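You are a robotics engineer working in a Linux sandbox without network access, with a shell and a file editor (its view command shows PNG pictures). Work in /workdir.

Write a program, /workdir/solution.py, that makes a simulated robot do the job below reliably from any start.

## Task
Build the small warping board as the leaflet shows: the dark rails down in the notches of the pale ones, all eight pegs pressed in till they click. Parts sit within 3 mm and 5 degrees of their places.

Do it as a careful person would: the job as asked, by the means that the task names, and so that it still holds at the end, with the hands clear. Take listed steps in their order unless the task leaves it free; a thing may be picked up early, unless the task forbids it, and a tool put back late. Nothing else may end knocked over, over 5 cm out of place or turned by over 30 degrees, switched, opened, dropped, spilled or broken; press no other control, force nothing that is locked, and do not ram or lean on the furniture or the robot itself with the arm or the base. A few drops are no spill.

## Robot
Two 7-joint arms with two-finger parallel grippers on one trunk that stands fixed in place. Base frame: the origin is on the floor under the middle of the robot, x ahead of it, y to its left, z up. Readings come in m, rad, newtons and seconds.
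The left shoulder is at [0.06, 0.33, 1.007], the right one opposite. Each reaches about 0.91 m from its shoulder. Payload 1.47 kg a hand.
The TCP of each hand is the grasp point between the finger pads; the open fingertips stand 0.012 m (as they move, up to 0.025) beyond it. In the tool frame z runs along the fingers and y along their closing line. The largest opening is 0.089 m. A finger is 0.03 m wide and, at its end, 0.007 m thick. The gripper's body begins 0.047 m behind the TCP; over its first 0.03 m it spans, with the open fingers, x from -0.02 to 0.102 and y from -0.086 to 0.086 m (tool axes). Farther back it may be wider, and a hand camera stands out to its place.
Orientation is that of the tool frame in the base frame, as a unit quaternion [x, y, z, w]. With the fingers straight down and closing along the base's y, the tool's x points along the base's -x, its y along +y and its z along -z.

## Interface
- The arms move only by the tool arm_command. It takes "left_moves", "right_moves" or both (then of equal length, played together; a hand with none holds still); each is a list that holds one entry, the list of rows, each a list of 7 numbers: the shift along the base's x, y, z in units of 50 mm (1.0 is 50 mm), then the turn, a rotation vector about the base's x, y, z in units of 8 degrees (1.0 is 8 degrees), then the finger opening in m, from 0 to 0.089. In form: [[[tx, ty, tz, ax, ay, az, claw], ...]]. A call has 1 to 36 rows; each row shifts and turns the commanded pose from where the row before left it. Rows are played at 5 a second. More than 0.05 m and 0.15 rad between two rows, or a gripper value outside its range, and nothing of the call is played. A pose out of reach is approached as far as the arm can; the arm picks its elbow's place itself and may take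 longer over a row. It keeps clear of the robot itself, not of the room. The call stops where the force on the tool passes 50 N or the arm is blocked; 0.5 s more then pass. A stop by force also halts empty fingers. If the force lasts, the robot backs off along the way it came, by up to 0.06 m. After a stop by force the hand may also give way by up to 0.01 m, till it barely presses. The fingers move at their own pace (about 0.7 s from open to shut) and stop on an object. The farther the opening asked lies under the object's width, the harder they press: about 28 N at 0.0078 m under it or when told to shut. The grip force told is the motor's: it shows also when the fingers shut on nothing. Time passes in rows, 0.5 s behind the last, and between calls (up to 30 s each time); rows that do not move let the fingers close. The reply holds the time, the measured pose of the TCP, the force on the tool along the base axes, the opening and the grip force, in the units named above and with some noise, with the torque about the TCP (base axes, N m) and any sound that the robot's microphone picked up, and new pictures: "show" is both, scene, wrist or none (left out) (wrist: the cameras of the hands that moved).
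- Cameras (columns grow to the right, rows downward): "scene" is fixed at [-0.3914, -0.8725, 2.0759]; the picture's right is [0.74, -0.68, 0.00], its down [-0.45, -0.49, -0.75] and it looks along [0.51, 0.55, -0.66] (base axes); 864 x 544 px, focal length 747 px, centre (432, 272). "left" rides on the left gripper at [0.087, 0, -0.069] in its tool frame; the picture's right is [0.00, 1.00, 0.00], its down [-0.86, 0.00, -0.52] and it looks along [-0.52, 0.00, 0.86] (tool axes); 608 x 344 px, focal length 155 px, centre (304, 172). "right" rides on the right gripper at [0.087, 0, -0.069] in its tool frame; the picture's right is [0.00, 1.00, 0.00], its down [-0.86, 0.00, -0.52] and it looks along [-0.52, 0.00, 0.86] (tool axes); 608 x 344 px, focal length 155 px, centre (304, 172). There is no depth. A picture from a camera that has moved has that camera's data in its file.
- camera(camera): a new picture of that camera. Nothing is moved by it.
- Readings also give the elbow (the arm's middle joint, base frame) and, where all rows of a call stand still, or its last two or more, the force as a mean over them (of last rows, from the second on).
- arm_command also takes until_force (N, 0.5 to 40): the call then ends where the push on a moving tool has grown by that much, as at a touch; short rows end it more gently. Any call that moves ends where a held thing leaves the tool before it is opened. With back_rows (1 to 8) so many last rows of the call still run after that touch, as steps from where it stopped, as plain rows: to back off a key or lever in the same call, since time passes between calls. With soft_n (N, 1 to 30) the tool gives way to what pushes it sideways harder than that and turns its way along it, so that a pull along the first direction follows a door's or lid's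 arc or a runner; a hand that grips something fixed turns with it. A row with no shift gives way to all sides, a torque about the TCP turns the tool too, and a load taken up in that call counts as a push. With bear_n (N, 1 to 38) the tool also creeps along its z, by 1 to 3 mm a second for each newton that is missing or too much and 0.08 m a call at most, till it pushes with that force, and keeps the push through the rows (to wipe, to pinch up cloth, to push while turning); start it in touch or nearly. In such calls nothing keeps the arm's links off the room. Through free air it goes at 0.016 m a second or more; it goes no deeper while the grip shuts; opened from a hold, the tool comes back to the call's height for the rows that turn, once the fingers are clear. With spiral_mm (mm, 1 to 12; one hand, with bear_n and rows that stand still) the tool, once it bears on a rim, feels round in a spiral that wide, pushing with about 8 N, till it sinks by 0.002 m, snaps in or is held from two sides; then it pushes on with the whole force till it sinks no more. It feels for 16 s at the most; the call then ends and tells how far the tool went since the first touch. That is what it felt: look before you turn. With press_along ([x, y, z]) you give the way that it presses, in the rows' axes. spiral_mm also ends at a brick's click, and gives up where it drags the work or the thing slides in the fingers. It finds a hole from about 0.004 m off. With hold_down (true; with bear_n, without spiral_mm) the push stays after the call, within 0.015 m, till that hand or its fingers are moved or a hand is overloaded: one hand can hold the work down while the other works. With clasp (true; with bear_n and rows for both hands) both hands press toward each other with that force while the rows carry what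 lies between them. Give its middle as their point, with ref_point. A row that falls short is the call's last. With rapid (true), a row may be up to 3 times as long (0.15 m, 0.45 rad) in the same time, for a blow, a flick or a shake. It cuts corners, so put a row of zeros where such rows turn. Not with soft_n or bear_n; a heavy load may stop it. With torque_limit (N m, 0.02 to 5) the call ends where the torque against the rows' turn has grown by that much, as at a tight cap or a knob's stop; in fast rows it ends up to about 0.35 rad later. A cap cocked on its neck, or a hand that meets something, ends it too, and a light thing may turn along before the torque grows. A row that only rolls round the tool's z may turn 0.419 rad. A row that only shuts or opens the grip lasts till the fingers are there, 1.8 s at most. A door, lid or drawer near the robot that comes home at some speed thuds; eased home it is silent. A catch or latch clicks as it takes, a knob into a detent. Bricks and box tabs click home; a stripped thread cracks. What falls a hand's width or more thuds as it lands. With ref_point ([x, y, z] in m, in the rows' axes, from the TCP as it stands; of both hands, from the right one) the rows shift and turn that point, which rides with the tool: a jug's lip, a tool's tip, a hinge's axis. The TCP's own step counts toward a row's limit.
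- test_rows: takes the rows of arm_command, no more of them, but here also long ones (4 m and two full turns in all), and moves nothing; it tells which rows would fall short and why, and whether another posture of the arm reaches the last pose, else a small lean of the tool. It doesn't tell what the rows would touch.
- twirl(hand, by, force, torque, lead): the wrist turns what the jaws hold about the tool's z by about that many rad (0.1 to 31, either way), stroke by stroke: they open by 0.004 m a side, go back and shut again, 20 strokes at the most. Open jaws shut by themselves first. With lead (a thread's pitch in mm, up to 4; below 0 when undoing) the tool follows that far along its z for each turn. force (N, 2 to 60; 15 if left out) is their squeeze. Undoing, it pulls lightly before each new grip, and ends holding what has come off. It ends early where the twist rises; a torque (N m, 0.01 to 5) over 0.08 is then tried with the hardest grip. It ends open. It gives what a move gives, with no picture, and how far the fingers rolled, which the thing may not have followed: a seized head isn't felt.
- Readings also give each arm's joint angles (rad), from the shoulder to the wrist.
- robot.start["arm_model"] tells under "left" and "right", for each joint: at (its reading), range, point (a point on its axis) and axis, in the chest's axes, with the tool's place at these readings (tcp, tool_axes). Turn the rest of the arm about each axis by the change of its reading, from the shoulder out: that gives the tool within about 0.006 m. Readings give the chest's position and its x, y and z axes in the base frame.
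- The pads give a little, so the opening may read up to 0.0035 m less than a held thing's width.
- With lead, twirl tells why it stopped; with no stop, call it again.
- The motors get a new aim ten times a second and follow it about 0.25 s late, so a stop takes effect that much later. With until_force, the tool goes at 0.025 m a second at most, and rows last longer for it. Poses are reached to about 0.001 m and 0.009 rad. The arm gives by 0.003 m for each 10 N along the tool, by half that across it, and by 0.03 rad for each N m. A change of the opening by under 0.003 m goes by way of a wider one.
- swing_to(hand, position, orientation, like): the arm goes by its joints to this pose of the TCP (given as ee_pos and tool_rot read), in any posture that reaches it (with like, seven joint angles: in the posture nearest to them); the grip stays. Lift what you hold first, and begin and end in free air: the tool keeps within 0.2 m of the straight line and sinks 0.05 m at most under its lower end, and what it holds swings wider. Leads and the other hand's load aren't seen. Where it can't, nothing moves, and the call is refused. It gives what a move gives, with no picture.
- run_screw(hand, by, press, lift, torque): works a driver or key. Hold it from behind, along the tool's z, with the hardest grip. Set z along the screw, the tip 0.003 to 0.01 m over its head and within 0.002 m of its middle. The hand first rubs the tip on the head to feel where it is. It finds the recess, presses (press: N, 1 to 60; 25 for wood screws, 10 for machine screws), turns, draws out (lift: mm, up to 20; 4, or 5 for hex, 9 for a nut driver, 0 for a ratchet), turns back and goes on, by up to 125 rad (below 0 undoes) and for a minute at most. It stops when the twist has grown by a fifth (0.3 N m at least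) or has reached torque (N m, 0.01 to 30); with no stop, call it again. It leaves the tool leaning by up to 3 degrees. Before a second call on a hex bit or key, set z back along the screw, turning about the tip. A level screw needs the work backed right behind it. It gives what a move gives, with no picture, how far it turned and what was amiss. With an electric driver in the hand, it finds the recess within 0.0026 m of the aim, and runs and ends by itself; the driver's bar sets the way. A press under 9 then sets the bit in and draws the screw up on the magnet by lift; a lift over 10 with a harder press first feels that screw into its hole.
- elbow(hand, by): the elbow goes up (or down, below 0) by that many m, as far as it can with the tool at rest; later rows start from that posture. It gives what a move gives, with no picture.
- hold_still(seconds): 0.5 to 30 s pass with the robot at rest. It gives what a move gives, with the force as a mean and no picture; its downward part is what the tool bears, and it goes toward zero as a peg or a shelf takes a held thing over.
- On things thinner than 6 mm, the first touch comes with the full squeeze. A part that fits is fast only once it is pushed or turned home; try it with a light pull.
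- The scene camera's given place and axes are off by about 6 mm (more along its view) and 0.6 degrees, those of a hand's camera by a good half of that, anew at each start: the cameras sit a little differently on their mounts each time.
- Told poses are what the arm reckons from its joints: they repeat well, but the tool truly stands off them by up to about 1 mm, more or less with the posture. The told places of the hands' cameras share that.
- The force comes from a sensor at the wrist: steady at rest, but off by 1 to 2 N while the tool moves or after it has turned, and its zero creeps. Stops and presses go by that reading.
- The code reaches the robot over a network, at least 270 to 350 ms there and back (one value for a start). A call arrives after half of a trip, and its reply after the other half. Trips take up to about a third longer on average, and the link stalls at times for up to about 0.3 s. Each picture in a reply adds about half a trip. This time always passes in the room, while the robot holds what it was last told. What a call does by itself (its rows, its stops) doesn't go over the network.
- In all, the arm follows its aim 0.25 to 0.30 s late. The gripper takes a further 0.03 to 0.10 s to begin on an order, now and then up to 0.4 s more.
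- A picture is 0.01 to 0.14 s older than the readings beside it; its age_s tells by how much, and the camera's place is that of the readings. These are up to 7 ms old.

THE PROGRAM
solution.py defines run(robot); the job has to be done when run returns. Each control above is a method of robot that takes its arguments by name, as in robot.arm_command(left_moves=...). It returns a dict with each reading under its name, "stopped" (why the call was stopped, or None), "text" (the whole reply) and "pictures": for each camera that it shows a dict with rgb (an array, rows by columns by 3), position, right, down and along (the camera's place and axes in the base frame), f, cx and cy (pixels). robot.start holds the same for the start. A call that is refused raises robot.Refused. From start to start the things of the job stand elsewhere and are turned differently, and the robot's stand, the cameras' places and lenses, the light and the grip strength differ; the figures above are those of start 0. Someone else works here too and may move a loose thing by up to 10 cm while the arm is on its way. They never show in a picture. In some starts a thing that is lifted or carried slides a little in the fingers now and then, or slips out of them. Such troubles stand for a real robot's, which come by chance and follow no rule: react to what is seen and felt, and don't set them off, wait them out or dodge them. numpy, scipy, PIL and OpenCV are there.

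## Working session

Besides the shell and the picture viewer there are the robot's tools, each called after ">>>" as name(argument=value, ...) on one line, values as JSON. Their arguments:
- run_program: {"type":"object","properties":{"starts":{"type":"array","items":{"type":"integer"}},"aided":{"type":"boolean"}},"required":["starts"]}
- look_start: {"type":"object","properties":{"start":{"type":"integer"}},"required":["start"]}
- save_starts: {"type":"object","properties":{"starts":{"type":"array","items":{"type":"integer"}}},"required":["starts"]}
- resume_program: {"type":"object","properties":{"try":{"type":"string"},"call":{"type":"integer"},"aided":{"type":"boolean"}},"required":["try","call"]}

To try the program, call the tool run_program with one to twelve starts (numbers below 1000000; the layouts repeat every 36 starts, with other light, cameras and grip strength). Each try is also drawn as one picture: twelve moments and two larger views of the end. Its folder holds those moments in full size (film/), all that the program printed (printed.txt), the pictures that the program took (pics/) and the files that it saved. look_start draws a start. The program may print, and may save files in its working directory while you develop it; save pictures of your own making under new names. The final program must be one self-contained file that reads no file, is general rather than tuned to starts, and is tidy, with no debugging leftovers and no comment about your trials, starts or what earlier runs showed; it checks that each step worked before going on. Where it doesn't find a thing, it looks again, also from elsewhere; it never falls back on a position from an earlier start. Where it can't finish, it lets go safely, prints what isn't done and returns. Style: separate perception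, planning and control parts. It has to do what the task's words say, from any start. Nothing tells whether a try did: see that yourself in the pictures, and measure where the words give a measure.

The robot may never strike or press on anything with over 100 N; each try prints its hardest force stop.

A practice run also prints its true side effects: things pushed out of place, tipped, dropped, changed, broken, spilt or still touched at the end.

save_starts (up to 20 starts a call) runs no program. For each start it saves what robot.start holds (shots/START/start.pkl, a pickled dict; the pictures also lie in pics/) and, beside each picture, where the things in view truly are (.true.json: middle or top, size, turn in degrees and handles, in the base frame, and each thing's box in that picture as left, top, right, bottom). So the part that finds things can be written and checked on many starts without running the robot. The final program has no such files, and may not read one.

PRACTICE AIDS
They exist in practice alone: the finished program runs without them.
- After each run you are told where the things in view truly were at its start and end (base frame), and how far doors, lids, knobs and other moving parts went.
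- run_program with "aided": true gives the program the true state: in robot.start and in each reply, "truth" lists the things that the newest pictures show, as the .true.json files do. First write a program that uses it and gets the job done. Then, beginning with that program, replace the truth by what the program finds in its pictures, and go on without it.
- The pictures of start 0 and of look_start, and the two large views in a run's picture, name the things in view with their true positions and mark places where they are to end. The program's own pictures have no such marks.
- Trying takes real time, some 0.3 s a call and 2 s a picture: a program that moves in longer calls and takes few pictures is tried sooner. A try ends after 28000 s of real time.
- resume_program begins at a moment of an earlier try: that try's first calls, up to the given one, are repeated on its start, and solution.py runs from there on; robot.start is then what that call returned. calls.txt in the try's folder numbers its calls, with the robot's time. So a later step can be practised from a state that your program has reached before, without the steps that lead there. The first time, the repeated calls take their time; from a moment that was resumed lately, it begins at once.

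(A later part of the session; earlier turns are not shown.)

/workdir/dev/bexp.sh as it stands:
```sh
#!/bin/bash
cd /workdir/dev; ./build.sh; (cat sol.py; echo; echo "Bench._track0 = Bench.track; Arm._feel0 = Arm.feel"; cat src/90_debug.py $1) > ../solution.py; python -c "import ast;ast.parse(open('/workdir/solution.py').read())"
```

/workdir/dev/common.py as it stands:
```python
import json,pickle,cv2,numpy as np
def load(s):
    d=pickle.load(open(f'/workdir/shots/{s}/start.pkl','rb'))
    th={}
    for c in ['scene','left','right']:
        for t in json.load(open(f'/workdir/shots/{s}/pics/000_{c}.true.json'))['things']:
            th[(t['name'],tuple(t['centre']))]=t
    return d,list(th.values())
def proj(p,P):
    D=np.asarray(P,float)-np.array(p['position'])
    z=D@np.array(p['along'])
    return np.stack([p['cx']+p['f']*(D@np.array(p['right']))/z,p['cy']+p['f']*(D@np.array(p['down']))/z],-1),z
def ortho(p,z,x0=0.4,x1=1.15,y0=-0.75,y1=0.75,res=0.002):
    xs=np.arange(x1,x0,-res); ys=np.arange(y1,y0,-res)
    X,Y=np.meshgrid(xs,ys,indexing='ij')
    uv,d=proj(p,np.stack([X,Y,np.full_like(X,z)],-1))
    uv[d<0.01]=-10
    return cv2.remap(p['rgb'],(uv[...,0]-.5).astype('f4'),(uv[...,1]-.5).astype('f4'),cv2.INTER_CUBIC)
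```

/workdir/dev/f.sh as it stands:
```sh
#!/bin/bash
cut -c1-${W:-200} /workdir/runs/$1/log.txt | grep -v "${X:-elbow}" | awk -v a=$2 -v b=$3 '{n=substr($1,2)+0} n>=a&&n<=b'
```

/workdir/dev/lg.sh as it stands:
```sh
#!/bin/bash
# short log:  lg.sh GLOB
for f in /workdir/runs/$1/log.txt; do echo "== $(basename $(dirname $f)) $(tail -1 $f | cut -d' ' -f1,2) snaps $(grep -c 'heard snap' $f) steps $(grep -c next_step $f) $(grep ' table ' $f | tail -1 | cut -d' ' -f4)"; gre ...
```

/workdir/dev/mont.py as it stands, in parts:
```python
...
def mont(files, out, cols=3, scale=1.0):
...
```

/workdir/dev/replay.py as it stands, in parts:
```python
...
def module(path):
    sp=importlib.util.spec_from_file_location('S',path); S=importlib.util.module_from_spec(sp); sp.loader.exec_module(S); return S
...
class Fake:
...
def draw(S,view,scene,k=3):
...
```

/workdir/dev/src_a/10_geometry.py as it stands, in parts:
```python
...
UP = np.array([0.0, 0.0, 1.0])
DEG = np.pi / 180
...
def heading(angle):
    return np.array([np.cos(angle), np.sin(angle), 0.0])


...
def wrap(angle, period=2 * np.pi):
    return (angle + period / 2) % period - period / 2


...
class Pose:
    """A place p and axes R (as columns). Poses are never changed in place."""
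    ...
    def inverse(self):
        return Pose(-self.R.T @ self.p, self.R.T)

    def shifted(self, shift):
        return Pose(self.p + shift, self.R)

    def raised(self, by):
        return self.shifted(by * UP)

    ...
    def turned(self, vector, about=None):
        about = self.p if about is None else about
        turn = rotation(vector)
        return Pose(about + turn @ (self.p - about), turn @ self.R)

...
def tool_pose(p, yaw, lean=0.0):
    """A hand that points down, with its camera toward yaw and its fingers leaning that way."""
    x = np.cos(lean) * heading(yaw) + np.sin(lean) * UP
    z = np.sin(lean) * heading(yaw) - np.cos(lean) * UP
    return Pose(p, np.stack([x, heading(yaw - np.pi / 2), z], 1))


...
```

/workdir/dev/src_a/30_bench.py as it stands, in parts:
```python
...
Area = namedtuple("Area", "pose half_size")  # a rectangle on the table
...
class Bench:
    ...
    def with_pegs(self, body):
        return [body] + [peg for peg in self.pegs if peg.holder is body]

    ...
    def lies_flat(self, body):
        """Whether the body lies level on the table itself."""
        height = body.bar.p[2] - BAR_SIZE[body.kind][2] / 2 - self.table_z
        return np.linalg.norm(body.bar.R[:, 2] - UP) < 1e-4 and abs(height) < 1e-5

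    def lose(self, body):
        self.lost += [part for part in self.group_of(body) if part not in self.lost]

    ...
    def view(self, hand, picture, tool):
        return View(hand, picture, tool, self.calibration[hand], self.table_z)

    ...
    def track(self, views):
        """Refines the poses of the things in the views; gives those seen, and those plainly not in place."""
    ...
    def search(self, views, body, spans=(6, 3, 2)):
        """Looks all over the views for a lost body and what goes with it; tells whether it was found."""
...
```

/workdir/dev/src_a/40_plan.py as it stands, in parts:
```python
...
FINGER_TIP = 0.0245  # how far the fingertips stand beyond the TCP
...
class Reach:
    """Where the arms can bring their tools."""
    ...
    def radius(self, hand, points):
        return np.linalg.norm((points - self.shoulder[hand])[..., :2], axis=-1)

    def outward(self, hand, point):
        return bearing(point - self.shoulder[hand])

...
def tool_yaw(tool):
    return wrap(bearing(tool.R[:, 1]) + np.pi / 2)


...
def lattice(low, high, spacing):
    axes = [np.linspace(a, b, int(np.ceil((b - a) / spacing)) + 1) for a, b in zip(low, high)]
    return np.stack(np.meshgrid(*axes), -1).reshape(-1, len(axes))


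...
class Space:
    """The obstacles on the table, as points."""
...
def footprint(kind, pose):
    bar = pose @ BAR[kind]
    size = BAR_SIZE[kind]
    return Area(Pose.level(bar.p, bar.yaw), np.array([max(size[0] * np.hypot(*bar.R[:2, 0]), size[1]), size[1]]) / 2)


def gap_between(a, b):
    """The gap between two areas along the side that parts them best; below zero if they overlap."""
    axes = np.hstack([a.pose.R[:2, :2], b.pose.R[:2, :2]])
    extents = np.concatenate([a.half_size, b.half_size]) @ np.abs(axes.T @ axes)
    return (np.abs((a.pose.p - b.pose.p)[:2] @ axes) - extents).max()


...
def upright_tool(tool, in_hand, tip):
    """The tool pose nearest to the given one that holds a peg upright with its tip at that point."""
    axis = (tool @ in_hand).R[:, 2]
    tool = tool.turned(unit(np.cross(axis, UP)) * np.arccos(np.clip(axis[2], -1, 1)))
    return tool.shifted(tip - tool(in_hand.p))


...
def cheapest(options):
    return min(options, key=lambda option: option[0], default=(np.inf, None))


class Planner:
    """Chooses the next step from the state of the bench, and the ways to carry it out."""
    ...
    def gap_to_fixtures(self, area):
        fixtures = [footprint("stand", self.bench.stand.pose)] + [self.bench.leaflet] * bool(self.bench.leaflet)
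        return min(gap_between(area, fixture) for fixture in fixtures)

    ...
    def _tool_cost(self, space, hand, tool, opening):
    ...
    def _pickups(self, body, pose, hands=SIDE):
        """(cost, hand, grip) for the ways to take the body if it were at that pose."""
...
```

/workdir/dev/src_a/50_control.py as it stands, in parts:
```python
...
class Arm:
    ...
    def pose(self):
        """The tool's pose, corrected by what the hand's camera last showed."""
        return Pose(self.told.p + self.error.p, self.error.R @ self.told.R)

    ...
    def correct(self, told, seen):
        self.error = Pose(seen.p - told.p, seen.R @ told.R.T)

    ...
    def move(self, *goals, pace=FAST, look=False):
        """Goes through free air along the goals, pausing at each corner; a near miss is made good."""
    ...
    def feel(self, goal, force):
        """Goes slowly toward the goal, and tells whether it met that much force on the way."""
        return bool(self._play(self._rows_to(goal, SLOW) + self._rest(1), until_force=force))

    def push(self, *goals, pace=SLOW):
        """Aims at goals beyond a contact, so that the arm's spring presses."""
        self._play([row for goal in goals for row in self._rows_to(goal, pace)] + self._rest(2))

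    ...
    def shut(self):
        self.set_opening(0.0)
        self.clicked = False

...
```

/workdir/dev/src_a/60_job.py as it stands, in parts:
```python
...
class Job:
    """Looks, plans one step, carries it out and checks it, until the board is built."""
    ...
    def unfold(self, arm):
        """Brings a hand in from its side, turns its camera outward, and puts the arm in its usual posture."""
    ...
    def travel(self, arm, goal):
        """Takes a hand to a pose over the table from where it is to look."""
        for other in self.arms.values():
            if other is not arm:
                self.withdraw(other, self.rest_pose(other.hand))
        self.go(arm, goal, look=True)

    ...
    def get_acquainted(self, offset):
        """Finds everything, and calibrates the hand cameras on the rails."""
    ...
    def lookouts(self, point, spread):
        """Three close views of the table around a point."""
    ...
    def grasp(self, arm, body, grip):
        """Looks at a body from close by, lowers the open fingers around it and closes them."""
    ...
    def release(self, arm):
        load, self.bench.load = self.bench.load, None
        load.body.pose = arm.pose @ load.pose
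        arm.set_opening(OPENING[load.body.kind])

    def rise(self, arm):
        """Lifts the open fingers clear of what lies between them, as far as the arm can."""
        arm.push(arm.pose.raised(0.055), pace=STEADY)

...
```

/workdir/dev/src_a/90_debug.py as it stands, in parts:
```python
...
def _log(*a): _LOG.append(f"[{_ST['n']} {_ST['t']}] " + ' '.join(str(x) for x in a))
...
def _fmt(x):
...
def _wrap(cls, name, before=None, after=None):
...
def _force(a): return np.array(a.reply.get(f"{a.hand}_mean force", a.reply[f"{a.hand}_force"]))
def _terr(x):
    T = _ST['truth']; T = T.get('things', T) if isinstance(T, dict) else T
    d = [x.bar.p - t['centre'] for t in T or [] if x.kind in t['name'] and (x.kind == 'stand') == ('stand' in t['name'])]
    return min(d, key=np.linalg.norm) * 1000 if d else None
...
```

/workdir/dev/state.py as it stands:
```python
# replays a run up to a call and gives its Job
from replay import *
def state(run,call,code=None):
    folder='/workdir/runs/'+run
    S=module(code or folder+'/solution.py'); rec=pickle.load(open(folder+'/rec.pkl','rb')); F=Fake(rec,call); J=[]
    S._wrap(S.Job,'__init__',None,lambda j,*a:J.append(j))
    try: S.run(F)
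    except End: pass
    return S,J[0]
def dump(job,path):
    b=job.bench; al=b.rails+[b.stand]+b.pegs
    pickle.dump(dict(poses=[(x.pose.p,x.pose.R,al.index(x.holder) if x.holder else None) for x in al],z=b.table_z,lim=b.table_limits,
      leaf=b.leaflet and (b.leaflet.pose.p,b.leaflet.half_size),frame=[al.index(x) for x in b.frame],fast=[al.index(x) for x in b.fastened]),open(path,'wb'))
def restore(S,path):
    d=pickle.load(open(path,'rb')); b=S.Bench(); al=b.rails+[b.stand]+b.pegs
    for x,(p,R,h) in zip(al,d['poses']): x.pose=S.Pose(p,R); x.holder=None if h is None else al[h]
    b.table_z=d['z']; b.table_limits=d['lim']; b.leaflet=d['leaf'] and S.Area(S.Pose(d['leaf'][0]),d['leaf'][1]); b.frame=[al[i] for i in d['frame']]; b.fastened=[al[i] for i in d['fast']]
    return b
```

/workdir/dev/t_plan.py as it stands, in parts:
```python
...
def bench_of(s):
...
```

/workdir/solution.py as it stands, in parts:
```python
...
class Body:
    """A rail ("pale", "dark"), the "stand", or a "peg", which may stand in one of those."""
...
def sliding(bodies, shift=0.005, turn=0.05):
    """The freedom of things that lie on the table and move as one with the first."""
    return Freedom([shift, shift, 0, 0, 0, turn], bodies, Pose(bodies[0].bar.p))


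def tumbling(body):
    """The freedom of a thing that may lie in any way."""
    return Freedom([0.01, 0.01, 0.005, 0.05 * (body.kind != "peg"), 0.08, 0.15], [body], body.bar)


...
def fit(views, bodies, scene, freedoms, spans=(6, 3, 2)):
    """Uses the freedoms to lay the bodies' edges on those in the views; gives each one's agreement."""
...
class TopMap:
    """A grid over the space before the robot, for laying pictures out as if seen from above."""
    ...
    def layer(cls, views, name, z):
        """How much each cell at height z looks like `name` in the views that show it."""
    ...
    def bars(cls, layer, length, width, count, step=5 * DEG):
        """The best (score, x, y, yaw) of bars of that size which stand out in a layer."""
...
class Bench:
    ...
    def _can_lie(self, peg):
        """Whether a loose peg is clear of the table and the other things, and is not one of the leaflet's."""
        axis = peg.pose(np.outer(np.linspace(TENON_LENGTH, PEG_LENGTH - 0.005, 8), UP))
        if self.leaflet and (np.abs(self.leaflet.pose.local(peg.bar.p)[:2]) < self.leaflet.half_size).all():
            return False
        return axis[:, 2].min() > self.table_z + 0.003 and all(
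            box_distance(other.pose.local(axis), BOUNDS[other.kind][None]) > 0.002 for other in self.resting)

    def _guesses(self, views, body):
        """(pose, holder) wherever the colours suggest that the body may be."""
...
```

View /workdir/dev/a.png

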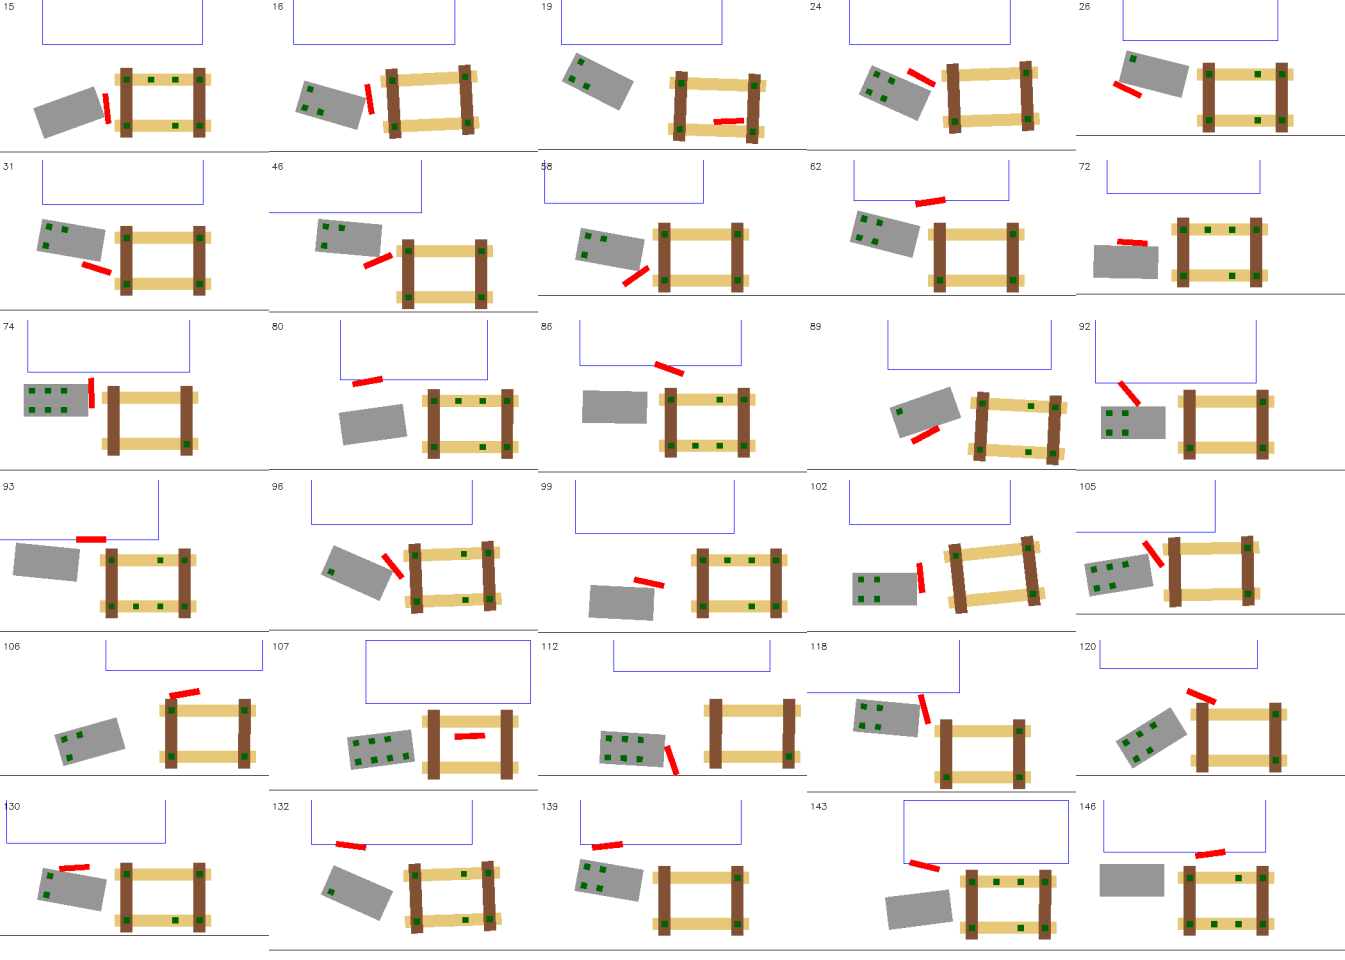

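```bash
cd /workdir/dev; export OMP_NUM_THREADS=1; cat > exp4.py <<'E'

_CAP = 3000
def _exp(robot):
    job = Job(robot); b = job.bench; P = job.planner
    for arm in job.arms.values(): job.unfold(arm)
    job.get_acquainted(0); arm = job.arms['left']
    def room(p):
        a = Area(Pose((*p, 0)), np.zeros(2))
        return min([P.gap_to_fixtures(a) - .02, p[0] - b.table_limits[0, 0], b.table_limits[1, 1] + .12 - p[1]] + [gap_between(a, footprint(r.kind, r.pose)) for r in b.rails]) - 2 * max(job.reach.radius('left', np.r_[p, 0]) - .68, 0)
    c = max(lattice((.5, -.1), (.8, .7), .01), key=room); _log('X centre', c * 1000, room(c)); c = np.r_[c, b.table_z]
    def fresh():
        peg = min(b.with_pegs(b.stand)[1:], key=lambda p: cheapest(P._pickups(p, p.pose, ['left']))[0])
        job.grasp(arm, peg, cheapest(P._pickups(peg, peg.pose, ['left']))[2]); arm.push(arm.pose.raised(.03), pace=.01)
        t = upright_tool(arm.pose, b.load.pose, c + .003 * UP); t = t.turned(-tool_yaw(t) * UP, c); t = t.turned((0, -.5, 0), c).shifted((.04, 0, 0))
        job.travel(arm, t); job.release(arm); job.rise(arm); peg.pose = Pose(c); return peg
    def find(peg):
        b.lose(peg); v = job.lookouts(peg.bar.p, .06); b.track(v); job.search(v); return peg not in b.lost and b.lies_flat(peg)
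    g = np.random.default_rng(int(robot.start['left_ee_pos'][0] * 1e4))
    trials = list(itertools.product((0, 25, 45), (0, 45, 90), (0, 45, 90), (.0, .004))); g.shuffle(trials); peg = None
    for lean, rel, dr, depth in trials[:27]:
        if peg is None or np.linalg.norm(peg.bar.p - c) > .12:
            peg = fresh()
            if not find(peg): peg = None; continue
        bar = peg.bar; out = job.reach.outward('left', bar.p); sp = Space(b, [peg])
        d = max((heading(bar.yaw + s * dr * DEG + k * np.pi) for s in (1, -1) for k in (0, 1)), key=lambda d: d @ (c - bar.p))
        tools = [tool_pose(bar((-.008, 0, .0085)), bar.yaw + s * rel * DEG + k * np.pi, lean * DEG) for s in (1, -1) for k in (0, 1)]
        tools = [t.shifted(-t.R @ (-.014 * np.sign(lean), 0, FINGER_TIP)) for t in tools]
        cost, t = cheapest((P._tool_cost(sp, 'left', t, 0) + P._tool_cost(sp, 'left', t.shifted(.04 * d), 0), t) for t in tools)
        if not np.isfinite(cost): continue
        touch = peg.pose.inverse() @ t
        arm.shut(); job.travel(arm, t.raised(.03))
        v = job.view(arm); b.track([v]); arm.correct(v.told_tool, v.tool); t = peg.pose @ touch; bar = peg.bar
        arm.move(t.raised(.02)); met = arm.feel(t.raised(-.008), force=4); z = (arm.pose.p[2] - t.p[2]) * 1000; f0 = _force(arm)[2]
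        pr = arm.pose.raised(-depth); arm.push(pr); f1 = _force(arm)[2]; arm.push(pr.shifted(.04 * d)); f2 = _force(arm)[2]; job.rise(arm)
        ok = find(peg); m = peg.bar.p - bar.p
        _log(f'X lean {lean} yaw {rel} dir {dr} depth {depth} met {met} z {z:.1f} F {f0:.0f} {f1:.0f} {f2:.0f} found {ok} along {m @ d * 1000:.0f} aside {np.cross(d, m)[2] * 1000:.0f} turn {wrap(peg.bar.yaw - bar.yaw) / DEG:.0f}')
        if not ok: peg = None
_run = _exp
E
./bexp.sh exp4.py; python - <<'E'
from t_plan import *
o=[]
for s in range(36):
    d,b=bench_of(s); P=Planner(b,Reach(d))
    def room(p):
        a = Area(Pose((*p, 0)), np.zeros(2))
        return min([P.gap_to_fixtures(a) - .02, p[0] - b.table_limits[0, 0], b.table_limits[1, 1] + .12 - p[1]] + [gap_between(a, footprint(r.kind, r.pose)) for r in b.rails]) - 2 * max(P.reach.radius('left', np.r_[p, 0]) - .68, 0)
    c = max(lattice((.5, -.1), (.8, .7), .02), key=room); o.append((round(room(c),3),s,c*1000,b.table_limits[0,1]))
for x in sorted(o,key=lambda x:-x[0])[:8]: print(x)
E
```

```text
(np.float64(0.115), 13, array([612.5,  40. ]), np.float64(-0.3950000000000087))
(np.float64(0.093), 19, array([612.5, 520. ]), np.float64(-0.3900000000000088))
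(np.float64(0.084), 11, array([593.8, 460. ]), np.float64(-0.4400000000000077))
(np.float64(0.08), 10, array([575., 320.]), np.float64(-0.39250000000000873))
(np.float64(0.08), 14, array([575.,  80.]), np.float64(-0.4400000000000077))
(np.float64(0.08), 31, array([593.8, 480. ]), np.float64(-0.4450000000000076))
(np.float64(0.079), 7, array([668.8,  20. ]), np.float64(-0.3425000000000098))
(np.float64(0.079), 32, array([575., 340.]), np.float64(-0.4875000000000067))
```

>>> run_program(starts=[13,19,11], aided=true)

```text
start 13: the program ran to its end; ended at 412 s after 147 calls; force stops 0; side effects: none; picture: runs/023_start13/film.png
truly, at the start (base frame, m): long pale rail middle [0.681, -0.106, 0.75], turned -8.0 degrees; long pale rail middle [0.76, 0.152, 0.75], turned -89.0 degrees; short dark rail middle [0.622, -0.233, 0.75], turned -4.0 degrees; short dark rail middle [0.66, -0.304, 0.75], turned -3.0 degrees; board peg middle [0.577, 0.385, 0.793], turned -173.0 degrees; board peg middle [0.582, 0.335, 0.793], turned -173.0 degrees; board peg middle [0.588, 0.285, 0.793], turned -173.0 degrees; board peg middle [0.594, 0.236, 0.793], turned -173.0 degrees; board peg middle [0.636, 0.392, 0.793], turned -173.0 degrees; board peg middle [0.642, 0.342, 0.793], turned -173.0 degrees; board peg middle [0.648, 0.292, 0.793], turned -173.0 degrees; board peg middle [0.654, 0.243, 0.793], turned -173.0 degrees; door lever middle [0.339, 0.772, 1.021], turned to -0.0 degrees (shut 0.0, open 40.0); door middle [0.05, 0.772, 0.999], turned to 0.0 degrees (shut 0.0, open 100.0)
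truly, at the end (base frame, m): long pale rail middle [0.681, -0.106, 0.75], turned -8.0 degrees; long pale rail middle [0.76, 0.152, 0.75], turned -89.0 degrees; short dark rail middle [0.622, -0.233, 0.75], turned -4.0 degrees; short dark rail middle [0.66, -0.304, 0.75], turned -3.0 degrees; board peg middle [0.595, 0.036, 0.749], turned 83.0 degrees; board peg middle [0.613, 0.144, 0.748], turned 102.0 degrees; board peg middle [0.609, 0.114, 0.749], turned -92.0 degrees; board peg middle [0.604, 0.057, 0.749], turned -92.0 degrees; board peg middle [0.596, 0.012, 0.749], turned 93.0 degrees; board peg middle [0.581, 0.199, 0.749], turned -95.0 degrees; board peg middle [0.615, 0.179, 0.749], turned 88.0 degrees; board peg middle [0.581, 0.155, 0.748], turned -77.0 degrees; peg stand middle [0.614, 0.313, 0.752], turned -83.0 degrees
truly, parts that move: door lever turns from 0 (shut) to 40 (open) degrees: -0 at the start, -0 to -0 on the way, -0 at the end; door turns from 0 (shut) to 100 (open) degrees: 0 at the start, 0 to 0 on the way, 0 at the end
CRASH ValueError: min() iterable argument is empty

start 19: the program ran to its end; ended at 924 s after 387 calls; force stops 0; side effects: none; picture: runs/023_start19/film.png
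truly, at the start (base frame, m): long pale rail middle [0.562, -0.007, 0.75], turned -92.0 degrees; long pale rail middle [0.751, 0.028, 0.75], turned -74.0 degrees; short dark rail middle [0.636, -0.155, 0.75], turned -92.0 degrees; short dark rail middle [0.633, -0.304, 0.75], turned 1.0 degrees; board peg middle [0.723, 0.443, 0.793], turned 153.0 degrees; board peg middle [0.7, 0.399, 0.793], turned 153.0 degrees; board peg middle [0.678, 0.355, 0.793], turned 153.0 degrees; board peg middle [0.655, 0.31, 0.793], turned 153.0 degrees; board peg middle [0.777, 0.416, 0.793], turned 153.0 degrees; board peg middle [0.754, 0.371, 0.793], turned 153.0 degrees; board peg middle [0.731, 0.327, 0.793], turned 153.0 degrees; board peg middle [0.708, 0.283, 0.793], turned 153.0 degrees; door lever middle [0.339, 0.772, 1.021], turned to -0.0 degrees (shut 0.0, open 40.0); door middle [0.05, 0.772, 0.999], turned to 0.0 degrees (shut 0.0, open 100.0)
truly, at the end (base frame, m): long pale rail middle [0.562, -0.007, 0.75], turned -92.0 degrees; long pale rail middle [0.751, 0.028, 0.75], turned -74.0 degrees; short dark rail middle [0.636, -0.155, 0.75], turned -92.0 degrees; short dark rail middle [0.633, -0.304, 0.75], turned 1.0 degrees; board peg middle [0.723, 0.443, 0.793], turned 153.0 degrees; board peg middle [0.7, 0.399, 0.793], turned 153.0 degrees; board peg middle [0.678, 0.355, 0.793], turned 153.0 degrees; board peg middle [0.601, 0.507, 0.748], turned 49.0 degrees; board peg middle [0.777, 0.416, 0.793], turned 153.0 degrees; board peg middle [0.754, 0.371, 0.793], turned 153.0 degrees; board peg middle [0.731, 0.327, 0.793], turned 153.0 degrees; board peg middle [0.708, 0.283, 0.793], turned 153.0 degrees; peg stand middle [0.716, 0.363, 0.752], turned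 -117.0 degrees; leaflet middle [0.936, 0.237, 0.873], turned -90.0 degrees; door lever middle [0.339, 0.772, 1.021], turned to -0.0 degrees (shut 0.0, open 40.0)
truly, parts that move: door lever turns from 0 (shut) to 40 (open) degrees: -0 at the start, -0 to -0 on the way, -0 at the end; door turns from 0 (shut) to 100 (open) degrees: 0 at the start, 0 to 0 on the way, 0 at the end

start 11: the program ran to its end; ended at 941 s after 374 calls; force stops 0; side effects: none; picture: runs/023_start11/film.png
truly, at the start (base frame, m): long pale rail middle [0.656, -0.046, 0.75], turned 163.0 degrees; long pale rail middle [0.693, 0.271, 0.75], turned 84.0 degrees; short dark rail middle [0.666, -0.162, 0.75], turned 3.0 degrees; short dark rail middle [0.819, -0.276, 0.75], turned 164.0 degrees; board peg middle [0.538, 0.322, 0.793], turned -172.0 degrees; board peg middle [0.545, 0.273, 0.793], turned -172.0 degrees; board peg middle [0.552, 0.223, 0.793], turned -172.0 degrees; board peg middle [0.559, 0.174, 0.793], turned -172.0 degrees; board peg middle [0.597, 0.331, 0.793], turned -172.0 degrees; board peg middle [0.604, 0.281, 0.793], turned -172.0 degrees; board peg middle [0.611, 0.232, 0.793], turned -172.0 degrees; board peg middle [0.618, 0.182, 0.793], turned -172.0 degrees; peg stand middle [0.578, 0.252, 0.752], turned -82.0 degrees
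truly, at the end (base frame, m): long pale rail middle [0.656, -0.046, 0.75], turned 163.0 degrees; long pale rail middle [0.693, 0.271, 0.75], turned 84.0 degrees; short dark rail middle [0.666, -0.162, 0.75], turned 3.0 degrees; short dark rail middle [0.819, -0.276, 0.75], turned 164.0 degrees; board peg middle [0.538, 0.322, 0.793], turned -172.0 degrees; board peg middle [0.545, 0.273, 0.793], turned -172.0 degrees; board peg middle [0.552, 0.223, 0.793], turned -172.0 degrees; board peg middle [0.559, 0.174, 0.793], turned -172.0 degrees; board peg middle [0.591, 0.466, 0.748], turned -89.0 degrees; board peg middle [0.604, 0.281, 0.793], turned -172.0 degrees; board peg middle [0.611, 0.232, 0.793], turned -172.0 degrees; board peg middle [0.618, 0.182, 0.793], turned -172.0 degrees; peg stand middle [0.578, 0.252, 0.752], turned -82.0 degrees; leaflet middle [0.928, 0.172, 0.873], turned -89.0 degrees
CRASH <run_path>.Setback: the left arm was stopped in row 2 (left hand): the arm was blocked; the commanded pose is now the measured one
```

```bash
cd /workdir; grep -h " X " runs/023_*/log.txt | cut -d' ' -f4- | sort -k2,2n -k4,4n -k6,6n -k8,8n | sed 's/depth //; s/True/T/g'; dev/lg.sh '023_*'
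```

```text
centre [596.8 470. ] 0.09231548686365731
centre [596.8 510. ] 0.10177419354838702
centre [616.1  50. ] 0.12112903225806448
lean 0 yaw 0 dir 0 0.0 met T z -0.2 F 1 1 -0 found T along -1 aside -0 turn 0
lean 0 yaw 0 dir 0 0.004 met T z -0.1 F 1 8 9 found T along 0 aside 0 turn -0
lean 0 yaw 0 dir 0 0.004 met T z 0.2 F 0 6 7 found T along 1 aside 2 turn -0
lean 0 yaw 0 dir 45 0.0 met T z 0.2 F 0 0 -0 found T along -1 aside 1 turn -1
lean 0 yaw 0 dir 45 0.0 met T z 0.2 F 1 1 0 found T along 0 aside 1 turn -0
lean 0 yaw 0 dir 45 0.004 met T z 0.6 F 1 6 0 found T along 4 aside 2 turn 0
lean 0 yaw 0 dir 90 0.0 met T z -0.8 F 1 0 0 found T along -2 aside 1 turn 1
lean 0 yaw 0 dir 90 0.004 met T z -0.0 F 0 7 -0 found T along 13 aside 1 turn -0
lean 0 yaw 0 dir 90 0.004 met T z -0.4 F 1 7 0 found T along 12 aside 0 turn 0
lean 0 yaw 45 dir 0 0.0 met T z -0.9 F 1 0 -0 found T along 2 aside 2 turn 0
lean 0 yaw 45 dir 45 0.0 met T z -0.9 F 0 0 0 found T along 1 aside 2 turn 0
lean 0 yaw 45 dir 90 0.0 met T z -0.3 F 2 1 -0 found T along 3 aside 1 turn -0
lean 0 yaw 45 dir 90 0.004 met T z -1.1 F 0 7 3 found T along 19 aside 2 turn 0
lean 0 yaw 90 dir 0 0.0 met T z -0.2 F 0 0 -0 found T along 0 aside -0 turn 0
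lean 0 yaw 90 dir 0 0.004 met T z -0.2 F 0 8 10 found T along 1 aside 0 turn -0
lean 0 yaw 90 dir 0 0.004 met T z -1.3 F 0 7 11 found T along 1 aside 1 turn -0
lean 0 yaw 90 dir 45 0.0 met T z -0.3 F 0 0 -0 found T along -0 aside -0 turn 0
lean 0 yaw 90 dir 45 0.004 met T z -1.6 F -0 6 0 found T along 2 aside -1 turn 0
lean 0 yaw 90 dir 90 0.0 met T z -0.2 F 1 1 -0 found T along 2 aside -0 turn 0
lean 0 yaw 90 dir 90 0.0 met T z -1.2 F 0 0 -0 found T along -1 aside 0 turn 0
lean 0 yaw 90 dir 90 0.004 met T z -0.3 F -0 8 6 found T along 20 aside 0 turn -0
lean 25 yaw 0 dir 0 0.0 met T z -0.8 F 0 0 -0 found T along 2 aside 10 turn 0
lean 25 yaw 0 dir 0 0.0 met T z 0.2 F 0 1 -0 found T along -1 aside 1 turn -1
lean 25 yaw 0 dir 0 0.004 met T z 0.2 F 1 7 3 found T along 0 aside 1 turn -2
lean 25 yaw 0 dir 45 0.0 met False z -8.3 F 0 0 -0 found T along 33 aside -62 turn -38
lean 25 yaw 0 dir 45 0.0 met T z 0.1 F 1 1 0 found T along 0 aside -0 turn -0
lean 25 yaw 0 dir 90 0.0 met T z -0.5 F 0 0 -0 found T along 0 aside -2 turn -0
lean 25 yaw 0 dir 90 0.004 met T z -0.6 F 1 7 0 found T along 13 aside 2 turn 0
lean 25 yaw 0 dir 90 0.004 met T z 0.2 F 1 7 -0 found T along 13 aside -1 turn -0
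lean 25 yaw 45 dir 90 0.0 met T z 0.3 F 1 0 -0 found T along 5 aside 0 turn -1
lean 25 yaw 45 dir 90 0.004 met T z -0.0 F 1 8 -0 found T along 12 aside 0 turn -1
lean 25 yaw 45 dir 90 0.004 met T z -0.3 F 0 7 0 found T along 11 aside -0 turn -1
lean 25 yaw 90 dir 0 0.004 met T z 0.3 F 0 7 5 found T along 7 aside -2 turn -0
lean 25 yaw 90 dir 45 0.004 met T z -0.5 F 0 8 -0 found T along 3 aside -2 turn 0
lean 25 yaw 90 dir 90 0.0 met T z -0.5 F 1 0 -0 found T along -0 aside 0 turn 0
lean 25 yaw 90 dir 90 0.0 met T z 0.5 F 1 1 -0 found T along -0 aside 0 turn -0
lean 45 yaw 0 dir 0 0.0 met T z -0.4 F 0 0 -0 found T along 2 aside -1 turn 1
lean 45 yaw 0 dir 0 0.0 met T z 0.7 F 1 0 -0 found T along -1 aside 0 turn 0
lean 45 yaw 0 dir 45 0.004 met T z -0.0 F 1 7 -0 found T along 5 aside -3 turn 0
lean 45 yaw 45 dir 0 0.004 met T z 0.1 F 1 7 8 found T along 2 aside 0 turn -1
lean 45 yaw 45 dir 45 0.0 met T z -0.3 F 0 0 0 found T along -0 aside -0 turn -0
lean 45 yaw 45 dir 45 0.0 met T z 0.6 F 0 0 -0 found T along -1 aside -0 turn 0
lean 45 yaw 45 dir 45 0.004 met T z 0.0 F 1 7 0 found T along 8 aside -4 turn -0
lean 45 yaw 45 dir 45 0.004 met T z 0.2 F 1 8 -0 found T along 7 aside -5 turn 0
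lean 45 yaw 45 dir 90 0.0 met T z -0.0 F 1 0 -0 found T along 3 aside -0 turn -0
lean 45 yaw 45 dir 90 0.0 met T z 0.3 F 1 0 -0 found T along 4 aside 0 turn -1
lean 45 yaw 45 dir 90 0.004 met T z 0.2 F 1 8 -0 found T along 13 aside -0 turn -0
lean 45 yaw 90 dir 0 0.004 met T z 0.8 F 1 8 1 found T along 6 aside -3 turn 0
lean 45 yaw 90 dir 45 0.0 met T z 0.9 F -0 -0 -0 found T along -0 aside 1 turn 0
lean 45 yaw 90 dir 45 0.004 met T z -0.2 F 0 8 -0 found T along 6 aside -2 turn -0
lean 45 yaw 90 dir 90 0.0 met T z 0.3 F 0 -0 0 found T along -1 aside -1 turn 0
lean 45 yaw 90 dir 90 0.0 met T z 0.8 F 0 -0 -0 found T along 1 aside -0 turn 0
== 023_start11  snaps 0 steps 0 0.7393
[49 138.3] STOPPED stopped in row 6 (left hand): the arm was blocked; the commanded pose is now the measured one
[50 139.7] STOPPED stopped in row 3 (left hand): the arm was blocked; the commanded pose is now the measured one
[345 871.6] STOPPED stopped in row 7 (left hand): the arm was blocked (hand on something outside); the commanded pose is now the measured one
[346 873.0] STOPPED stopped in row 3 (left hand): the arm was blocked; the commanded pose is now the measured one
[371 935.9] STOPPED stopped in row 6 (left hand): the arm was blocked; the commanded pose is now the measured one
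[374 940.6] STOPPED stopped in row 2 (left hand): the arm was blocked; the commanded pose is now the measured one
[374 940.6] SETBACK the left arm was stopped in row 2 (left hand): the arm was blocked; the commanded pose is now the measured one
== 023_start13  snaps 0 steps 0 0.7402
ValueError: min() iterable argument is empty
== 023_start19 [387 924.1] snaps 0 steps 0 0.7395
[345 822.8] heard thud
[346 824.1] STOPPED stopped in row 3 (left hand): the arm was blocked (forearm on something outside); the commanded pose is now the measured one
```

```bash
cd /workdir/dev; W=170 ./f.sh 023_start13 30 75 | head -24; echo; for f in ../runs/0[12]*/log.txt; do grep -A14 "next_step.*Drag(\(pale\|dark\)" $f | grep "next_step.*Drag\|push off\|search" | cut -c1-170 | sed "s#^#$(basename $(dirname $f)) #"; done | tail -22; W=170 X='track' ./f.sh 023_start11 44 51;  W=170 X='track' ./f.sh 023_start19 340 347
```

```text
[32 93.9]   track 0.2s pa92/78 st89/128 pe91/62 pe98/58 pe92/56 pe100/51 pe93/66 pe94/57 pe98/58 gone 
[34 98.4]   feel False off [-0.5  0.3 -0.5] F [-0.2  0.  -0.1]
[45 121.7]   track 0.6s pa93/712 pa98/760 da89/376 da99/232 st90/255 pe100/11 pe92/26 pe94/55 pe96/30 pe91/89 pe100/83 pe91/137 gone 
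[45 121.7] search 3.1s False peg[616.1  50.  740.2]ax[ 0.  0. 10.] in None err [11.1  1.  37.7]
[47 131.0]   track 0.2s pa97/122 st77/124 pe94/36 pe66/6 pe100/55 pe100/57 pe87/47 pe100/56 pe92/66 gone 
[49 135.6]   feel False off [0.5 0.5 0.6] F [0.3 0.1 0. ]
[60 158.6]   track 0.6s pa94/709 pa98/760 da89/376 da97/237 st85/256 pe100/12 pe96/26 pe96/30 pe91/102 pe100/85 pe92/138 gone 
[60 158.6] search 2.8s True peg[643.9  47.8 750.1]ax[-10.   -0.5  -0.2] in None err [ 0.4 -0.5  0.2]
[60 158.6]   level_off peg [-0.1  1.1]
[60 158.6]   track 0.5s pa94/709 pa99/760 da89/378 da97/238 st85/256 pe100/12 pe90/211 pe96/26 pe96/30 pe91/103 pe100/85 pe92/138 gone 
[60 158.6] search 2.7s False peg[616.1  50.  740.2]ax[-0.  0. 10.] in None err [19.1  4.  37.7]
[62 170.8]   track 0.2s pa100/17 pa99/145 st73/115 pe81/11 pe84/76 pe96/30 pe79/24 pe85/42 pe93/59 pe77/40 gone 
[64 175.2]   feel False off [-0.   0.2 -0.2] F [ 0.  -0.2 -0.1]
[74 196.4]   track 0.5s pa96/716 pa98/759 da88/380 da97/238 st82/286 pe100/13 pe92/219 pe96/26 pe100/30 pe100/82 pe89/168 gone 
[74 196.4] search 2.8s False peg[616.1  50.  740.2]ax[-0.  0. 10.] in None err [21.1 18.  37.7]
[74 196.4] search 2.8s False peg[616.1  50.  740.2]ax[-0.  0. 10.] in None err [21.1 18.  37.7]
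[75 206.3]   track 0.2s pa97/130 pa82/262 da80/10 st85/112 pe96/31 pe69/81 pe94/18 pe37/16 pe59/23 pe97/45 gone 

017_start12 [47 130.9]   push off [ 2.  -0.8  3.9] z 787.2 F [ 1.5 -0.1  3.6]
017_start12 [52 140.8] search 0.9s True pale[732.7  38.5 749.4]y-76.3 in None err [ 0.7  0.5 -0.6]
018_start12 [42 115.4] next_step 0.5s Drag(pale[834.   36.3 749.5]y-88.7 left [-2.8 -6.9 37.2]y68l45 [-120.    0.    0.])
018_start12 [47 131.6]   push off [ 1.2 -1.2  3.6] z 787.2 F [ 1.3 -0.4  3.4]
018_start12 [58 154.7] search 1.2s True pale[727.5  34.6 749.6]y-100.6 in None err [ 0.5  0.6 -0.4]
019_start12 [42 116.8] next_step 0.9s Drag(pale[834.   36.5 749.5]y-88.7 left [-2.8 -6.9 37.2]y68l45 [-120.    0.    0.])
019_start12 [48 132.7] search 1.6s True pale[805.1 -12.6 749.6]y-88.1 in None err [ 0.1  0.4 -0.4]
019_start12 [48 132.7] next_step 0.9s Drag(pale[805.2 -12.5 749.5]y-88.1 left [-3.3 -6.6 37.2]y63l45 [-120.    0.    0.])
019_start12 [54 155.0]   push off [ 2.1 -0.6  4.2] z 787.4 F [ 1.7 -0.2  3.6]
019_start12 [59 165.0] search 1.4s True pale[699.6 -12.6 749.4]y-59.9 in None err [ 0.6  0.4 -0.6]
020_start12 [42 116.0] next_step 0.6s Drag(pale[833.7  36.5 749.5]y-88.7 left [-2.8 -6.9 37.2]y68l45 [-120.    0.    0.])
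020_start12 [47 132.3]   push off [2.1 0.5 4.1] z 787.3 F [ 1.9 -0.1  3.8]
020_start12 [58 154.2] search 1.0s True pale[722.4  37.5 749.6]y-82.0 in None err [ 0.4 -0.5 -0.4]
020_start22 [56 149.8] next_step 2.1s Drag(pale[642.9  12.2 749.5]y-89.1 left [ 1.1  2.  38.1]y60l25 [20.  34.6  0. ])
020_start22 [62 169.2]   push off [-0.1 -3.6  4.2] z 788.2 F [-0.7 -1.9  4.1]
020_start22 [68 181.0] search 1.1s True pale[663.1  41.1 749.6]y-88.9 in None err [ 0.1 -0.9 -0.4]
021_start39 [78 188.8] next_step 0.9s Drag(dark[ 792.1 -309.9  750.7]y81.6 right [ 0.4 -2.3 38.1]y-80l25 [-120.    0.    0.])
021_start39 [84 205.6]   push off [ 2.  -0.3  4. ] z 788.8 F [1.4 0.3 4.9]
021_start39 [90 216.0] search 0.8s True dark[ 679.4 -309.5  750.6]y69.6 in None err [0.4 0.5 0.6]
021_start40 [100 236.6] next_step 0.2s Drag(dark[ 920.8 -297.1  749. ]y60.6 right [-23.8   6.4  37.2]y-60l45 [-120.    0.    0.])
021_start40 [105 252.1]   push off [1.5 0.5 4.4] z 786.9 F [ 0.1 -0.   4.2]
021_start40 [110 261.9] search 0.9s True dark[ 807.6 -298.4  749.2]y52.6 in None err [-0.4 -0.4 -0.8]
[47 134.8]   feel True off [-0.3 -0.2  8.8] F [-0.4 -0.6  1.4]
[48 136.3]   push off [0.3 1.8 3.6] z 784.0 F [-3.8  0.5  8.2]
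[49 138.3] STOPPED stopped in row 6 (left hand): the arm was blocked; the commanded pose is now the measured one
[49 138.3] EXTRA {'the left forearm leant on something, up to 15 N': '', 'stops so far': 1}
[49 138.3]   push off [-20.8   0.1   2.6] z 783.0 F [ 0.3 -0.6  0.8]
[50 139.7] STOPPED stopped in row 3 (left hand): the arm was blocked; the commanded pose is now the measured one
[50 139.7] EXTRA {'the left forearm leant on something, up to 21 N': '', 'stops so far': 2}
[51 141.1]   elbow left 0.422 [0.2449, 0.501, 1.1651] -> 0.253 [0.2569, 0.4818, 1.1702] [0.2 0.1 0.3]
[343 818.4] EXTRA {'the left forearm leant on something, up to 6 N': ''}
[343 818.4]   feel True off [0.1 0.9 7.6] F [-0.4  0.1  0. ]
[344 819.8] EXTRA {'the left forearm leant on something, up to 4 N': ''}
[344 819.8]   push off [-0.1 -0.2  0. ] z 783.3 F [-0.1  0.2  0.3]
[345 822.8] heard thud
[345 822.8] EXTRA {'the left forearm leant on something, up to 4 N': ''}
[345 822.8]   push off [-0.  -0.6  0. ] z 783.3 F [-0.1 -0.2 -0.2]
[346 824.1] STOPPED stopped in row 3 (left hand): the arm was blocked (forearm on something outside); the commanded pose is now the measured one
[346 824.1] EXTRA {'the left forearm leant on something, up to 38 N': '', 'stops so far': 1}
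[347 826.6]   elbow left 1.237 [0.0422, 0.618, 1.08] -> 0.489 [0.1719, 0.484, 1.2351] [-0.1  0.1 -0.8]
```

```bash
cd /workdir/dev; export OMP_NUM_THREADS=1; cat > z3.py <<'E'
from state import *
run,call=sys.argv[1],int(sys.argv[2])
folder='/workdir/runs/'+run; S=module(folder+'/solution.py'); rec=pickle.load(open(folder+'/rec.pkl','rb')); F=Fake(rec,call); ims=[]
def before(b,views,body,**k):
    if F.i!=call or ims: return
    old=body.pose; scene=b.bodies+[body]
    for guess,holder in b._guesses(views,body):
        if holder: continue
        body.pose=guess; S.fit(views,[body],scene,[S.sliding([body],.02,.1)],(8,4)); r=S.fit(views,[body],scene,[S.tumbling(body)])[body]
        print(S._fmt(S.Body('peg',guess)),'->',S._fmt(body),r.count,r.expected,round(r.share,2),b._can_lie(body),S._terr(body))
    body.pose=old
    for v in views: ims.append(draw(S,v,b.bodies,2)[:560,280:920])
    for z in (.0085,): 
        L=S.TopMap.layer(views,'peg',b.table_z+z); print(S.TopMap.bars(L,.093,.017,4)); ims.append(cv2.cvtColor((L[::-1,::-1]*255).astype('u1'),cv2.COLOR_GRAY2BGR))
S._wrap(S.Bench,'search',before)
try: S.run(F)
except End: pass
mont(ims,'a.png',2)
E
python z3.py 023_start13 45
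```

```text
peg[617.  422.4 748.7]ax[-2.6 -9.7  0. ] -> peg[617.  422.4 748.7]ax[-2.6 -9.7  0. ] 0 0 0.0 False [ 29.   -6.5 -44.3]
peg[593.  332.6 748.7]ax[2.6 9.7 0. ] -> peg[593.  332.6 748.7]ax[2.6 9.7 0. ] 0 0 0.0 False [ 29.   -6.5 -44.3]
peg[602.  502.4 748.7]ax[-2.6 -9.7  0. ] -> peg[602.  502.4 748.7]ax[-2.6 -9.7  0. ] 0 0 0.0 True [ 14.   73.5 -44.3]
peg[578.  412.6 748.7]ax[2.6 9.7 0. ] -> peg[578.  412.6 748.7]ax[ 2.6  9.7 -0. ] 0 8 0.0 True [ 14.   73.5 -44.3]
peg[595.6 336.7 748.7]ax[-1.7  9.8  0. ] -> peg[595.6 336.7 748.7]ax[-1.7  9.8  0. ] 0 0 0.0 False [ 11.5  -1.5 -44.3]
peg[579.4 428.3 748.7]ax[ 1.7 -9.8  0. ] -> peg[579.4 428.3 748.7]ax[ 1.7 -9.8  0. ] 0 0 0.0 False [ 11.5  -1.5 -44.3]
peg[870.  143.5 748.7]ax[-0. 10.  0.] -> peg[850.8 141.4 768.5]ax[-0.9  9.9  0.8] 100 214 0.2 False [192.8 -55.4 -20.7]
peg[870.  236.5 748.7]ax[ -0. -10.   0.] -> peg[846.3 230.  772.8]ax[  0.2 -10.   -0.1] 121 216 0.26 False [193.  -59.5 -20.9]
peg[860.  136.  759.7]ax[-0. 10.  0.] -> peg[847.7 126.3 771.5]ax[-0.1 10.   0.1] 108 209 0.09 False [193.  -70.2 -20.9]
peg[860.  229.  759.7]ax[ -0. -10.   0.] -> peg[845.6 230.2 773.5]ax[  0.2 -10.   -0.2] 123 218 0.28 False [192.7 -59.3 -20.6]
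peg[595.6 483.3 759.7]ax[-1.7 -9.8  0. ] -> peg[595.6 483.3 759.7]ax[-1.7 -9.8  0. ] 0 0 0.0 False [ 11.5  53.5 -33.3]
peg[579.4 391.7 759.7]ax[1.7 9.8 0. ] -> peg[579.4 391.7 759.7]ax[1.7 9.8 0. ] 0 0 0.0 False [ 11.5  53.5 -33.3]
peg[608.1 405.8 759.7]ax[-1.7 -9.8  0. ] -> peg[608.1 405.8 759.7]ax[-1.7 -9.8  0. ] 0 0 0.0 False [ 18.   25.  -33.3]
peg[591.9 314.2 759.7]ax[1.7 9.8 0. ] -> peg[591.9 314.2 759.7]ax[1.7 9.8 0. ] 0 0 0.0 False [ 18.   25.  -33.3]
peg[595.6 321.7 759.7]ax[-1.7  9.8  0. ] -> peg[595.6 321.7 759.7]ax[-1.7  9.8  0. ] 0 0 0.0 False [ 11.5 -16.5 -33.3]
peg[579.4 413.3 759.7]ax[ 1.7 -9.8  0. ] -> peg[579.4 413.3 759.7]ax[ 1.7 -9.8  0. ] 0 0 0.0 False [ 11.5 -16.5 -33.3]
peg[847.5 131.  770.7]ax[-0. 10.  0.] -> peg[850.7 138.4 768.7]ax[-1.   9.9  0.9] 96 216 0.11 False [192.1 -58.6 -20.1]
peg[847.5 224.  770.7]ax[ -0. -10.   0.] -> peg[845.2 230.6 773.8]ax[  0.3 -10.   -0.3] 122 217 0.27 False [192.5 -58.8 -20.4]
peg[593.1 465.8 770.7]ax[-1.7 -9.8  0. ] -> peg[593.1 465.8 770.7]ax[-1.7 -9.8  0. ] 0 0 0.0 False [  9.   36.  -22.3]
peg[576.9 374.2 770.7]ax[1.7 9.8 0. ] -> peg[572.2 374.7 770.7]ax[1.2 9.9 0. ] 0 0 0.0 False [  1.8  36.8 -22.3]
peg[605.6 390.8 770.7]ax[-1.7 -9.8  0. ] -> peg[605.6 390.8 770.7]ax[-1.7 -9.8  0. ] 0 0 0.0 True [ 15.5  10.  -22.3]
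peg[589.4 299.2 770.7]ax[1.7 9.8 0. ] -> peg[588.  299.1 770.7]ax[ 1.5  9.9 -0. ] 1 9 0.11 False [ 12.7  10.1 -22.4]
peg[593.1 311.7 770.7]ax[-1.7  9.8  0. ] -> peg[593.1 311.7 770.7]ax[-1.7  9.8  0. ] 0 0 0.0 False [  3.   22.5 -22.3]
peg[576.9 403.3 770.7]ax[ 1.7 -9.8  0. ] -> peg[576.9 403.3 770.7]ax[ 1.7 -9.8  0. ] 0 0 0.0 False [  3.   22.5 -22.3]
[(0.7768296003341675, np.float64(0.6050000000000002), np.float64(0.37749999999997486), np.float64(1.3089969389957472)), (0.7767369151115417, np.float64(0.5900000000000002), np.float64(0.45749999999997315), np.float64(1.3089969389957472)), (0.7348913550376892, np.float64(0.5875000000000001), np.float64(0.38249999999997475), np.float64(1.7453292519943295)), (0.7268975377082825, np.float64(0.8700000000000004), np.float64(0.18999999999997885), np.float64(1.5707963267948966))]
```

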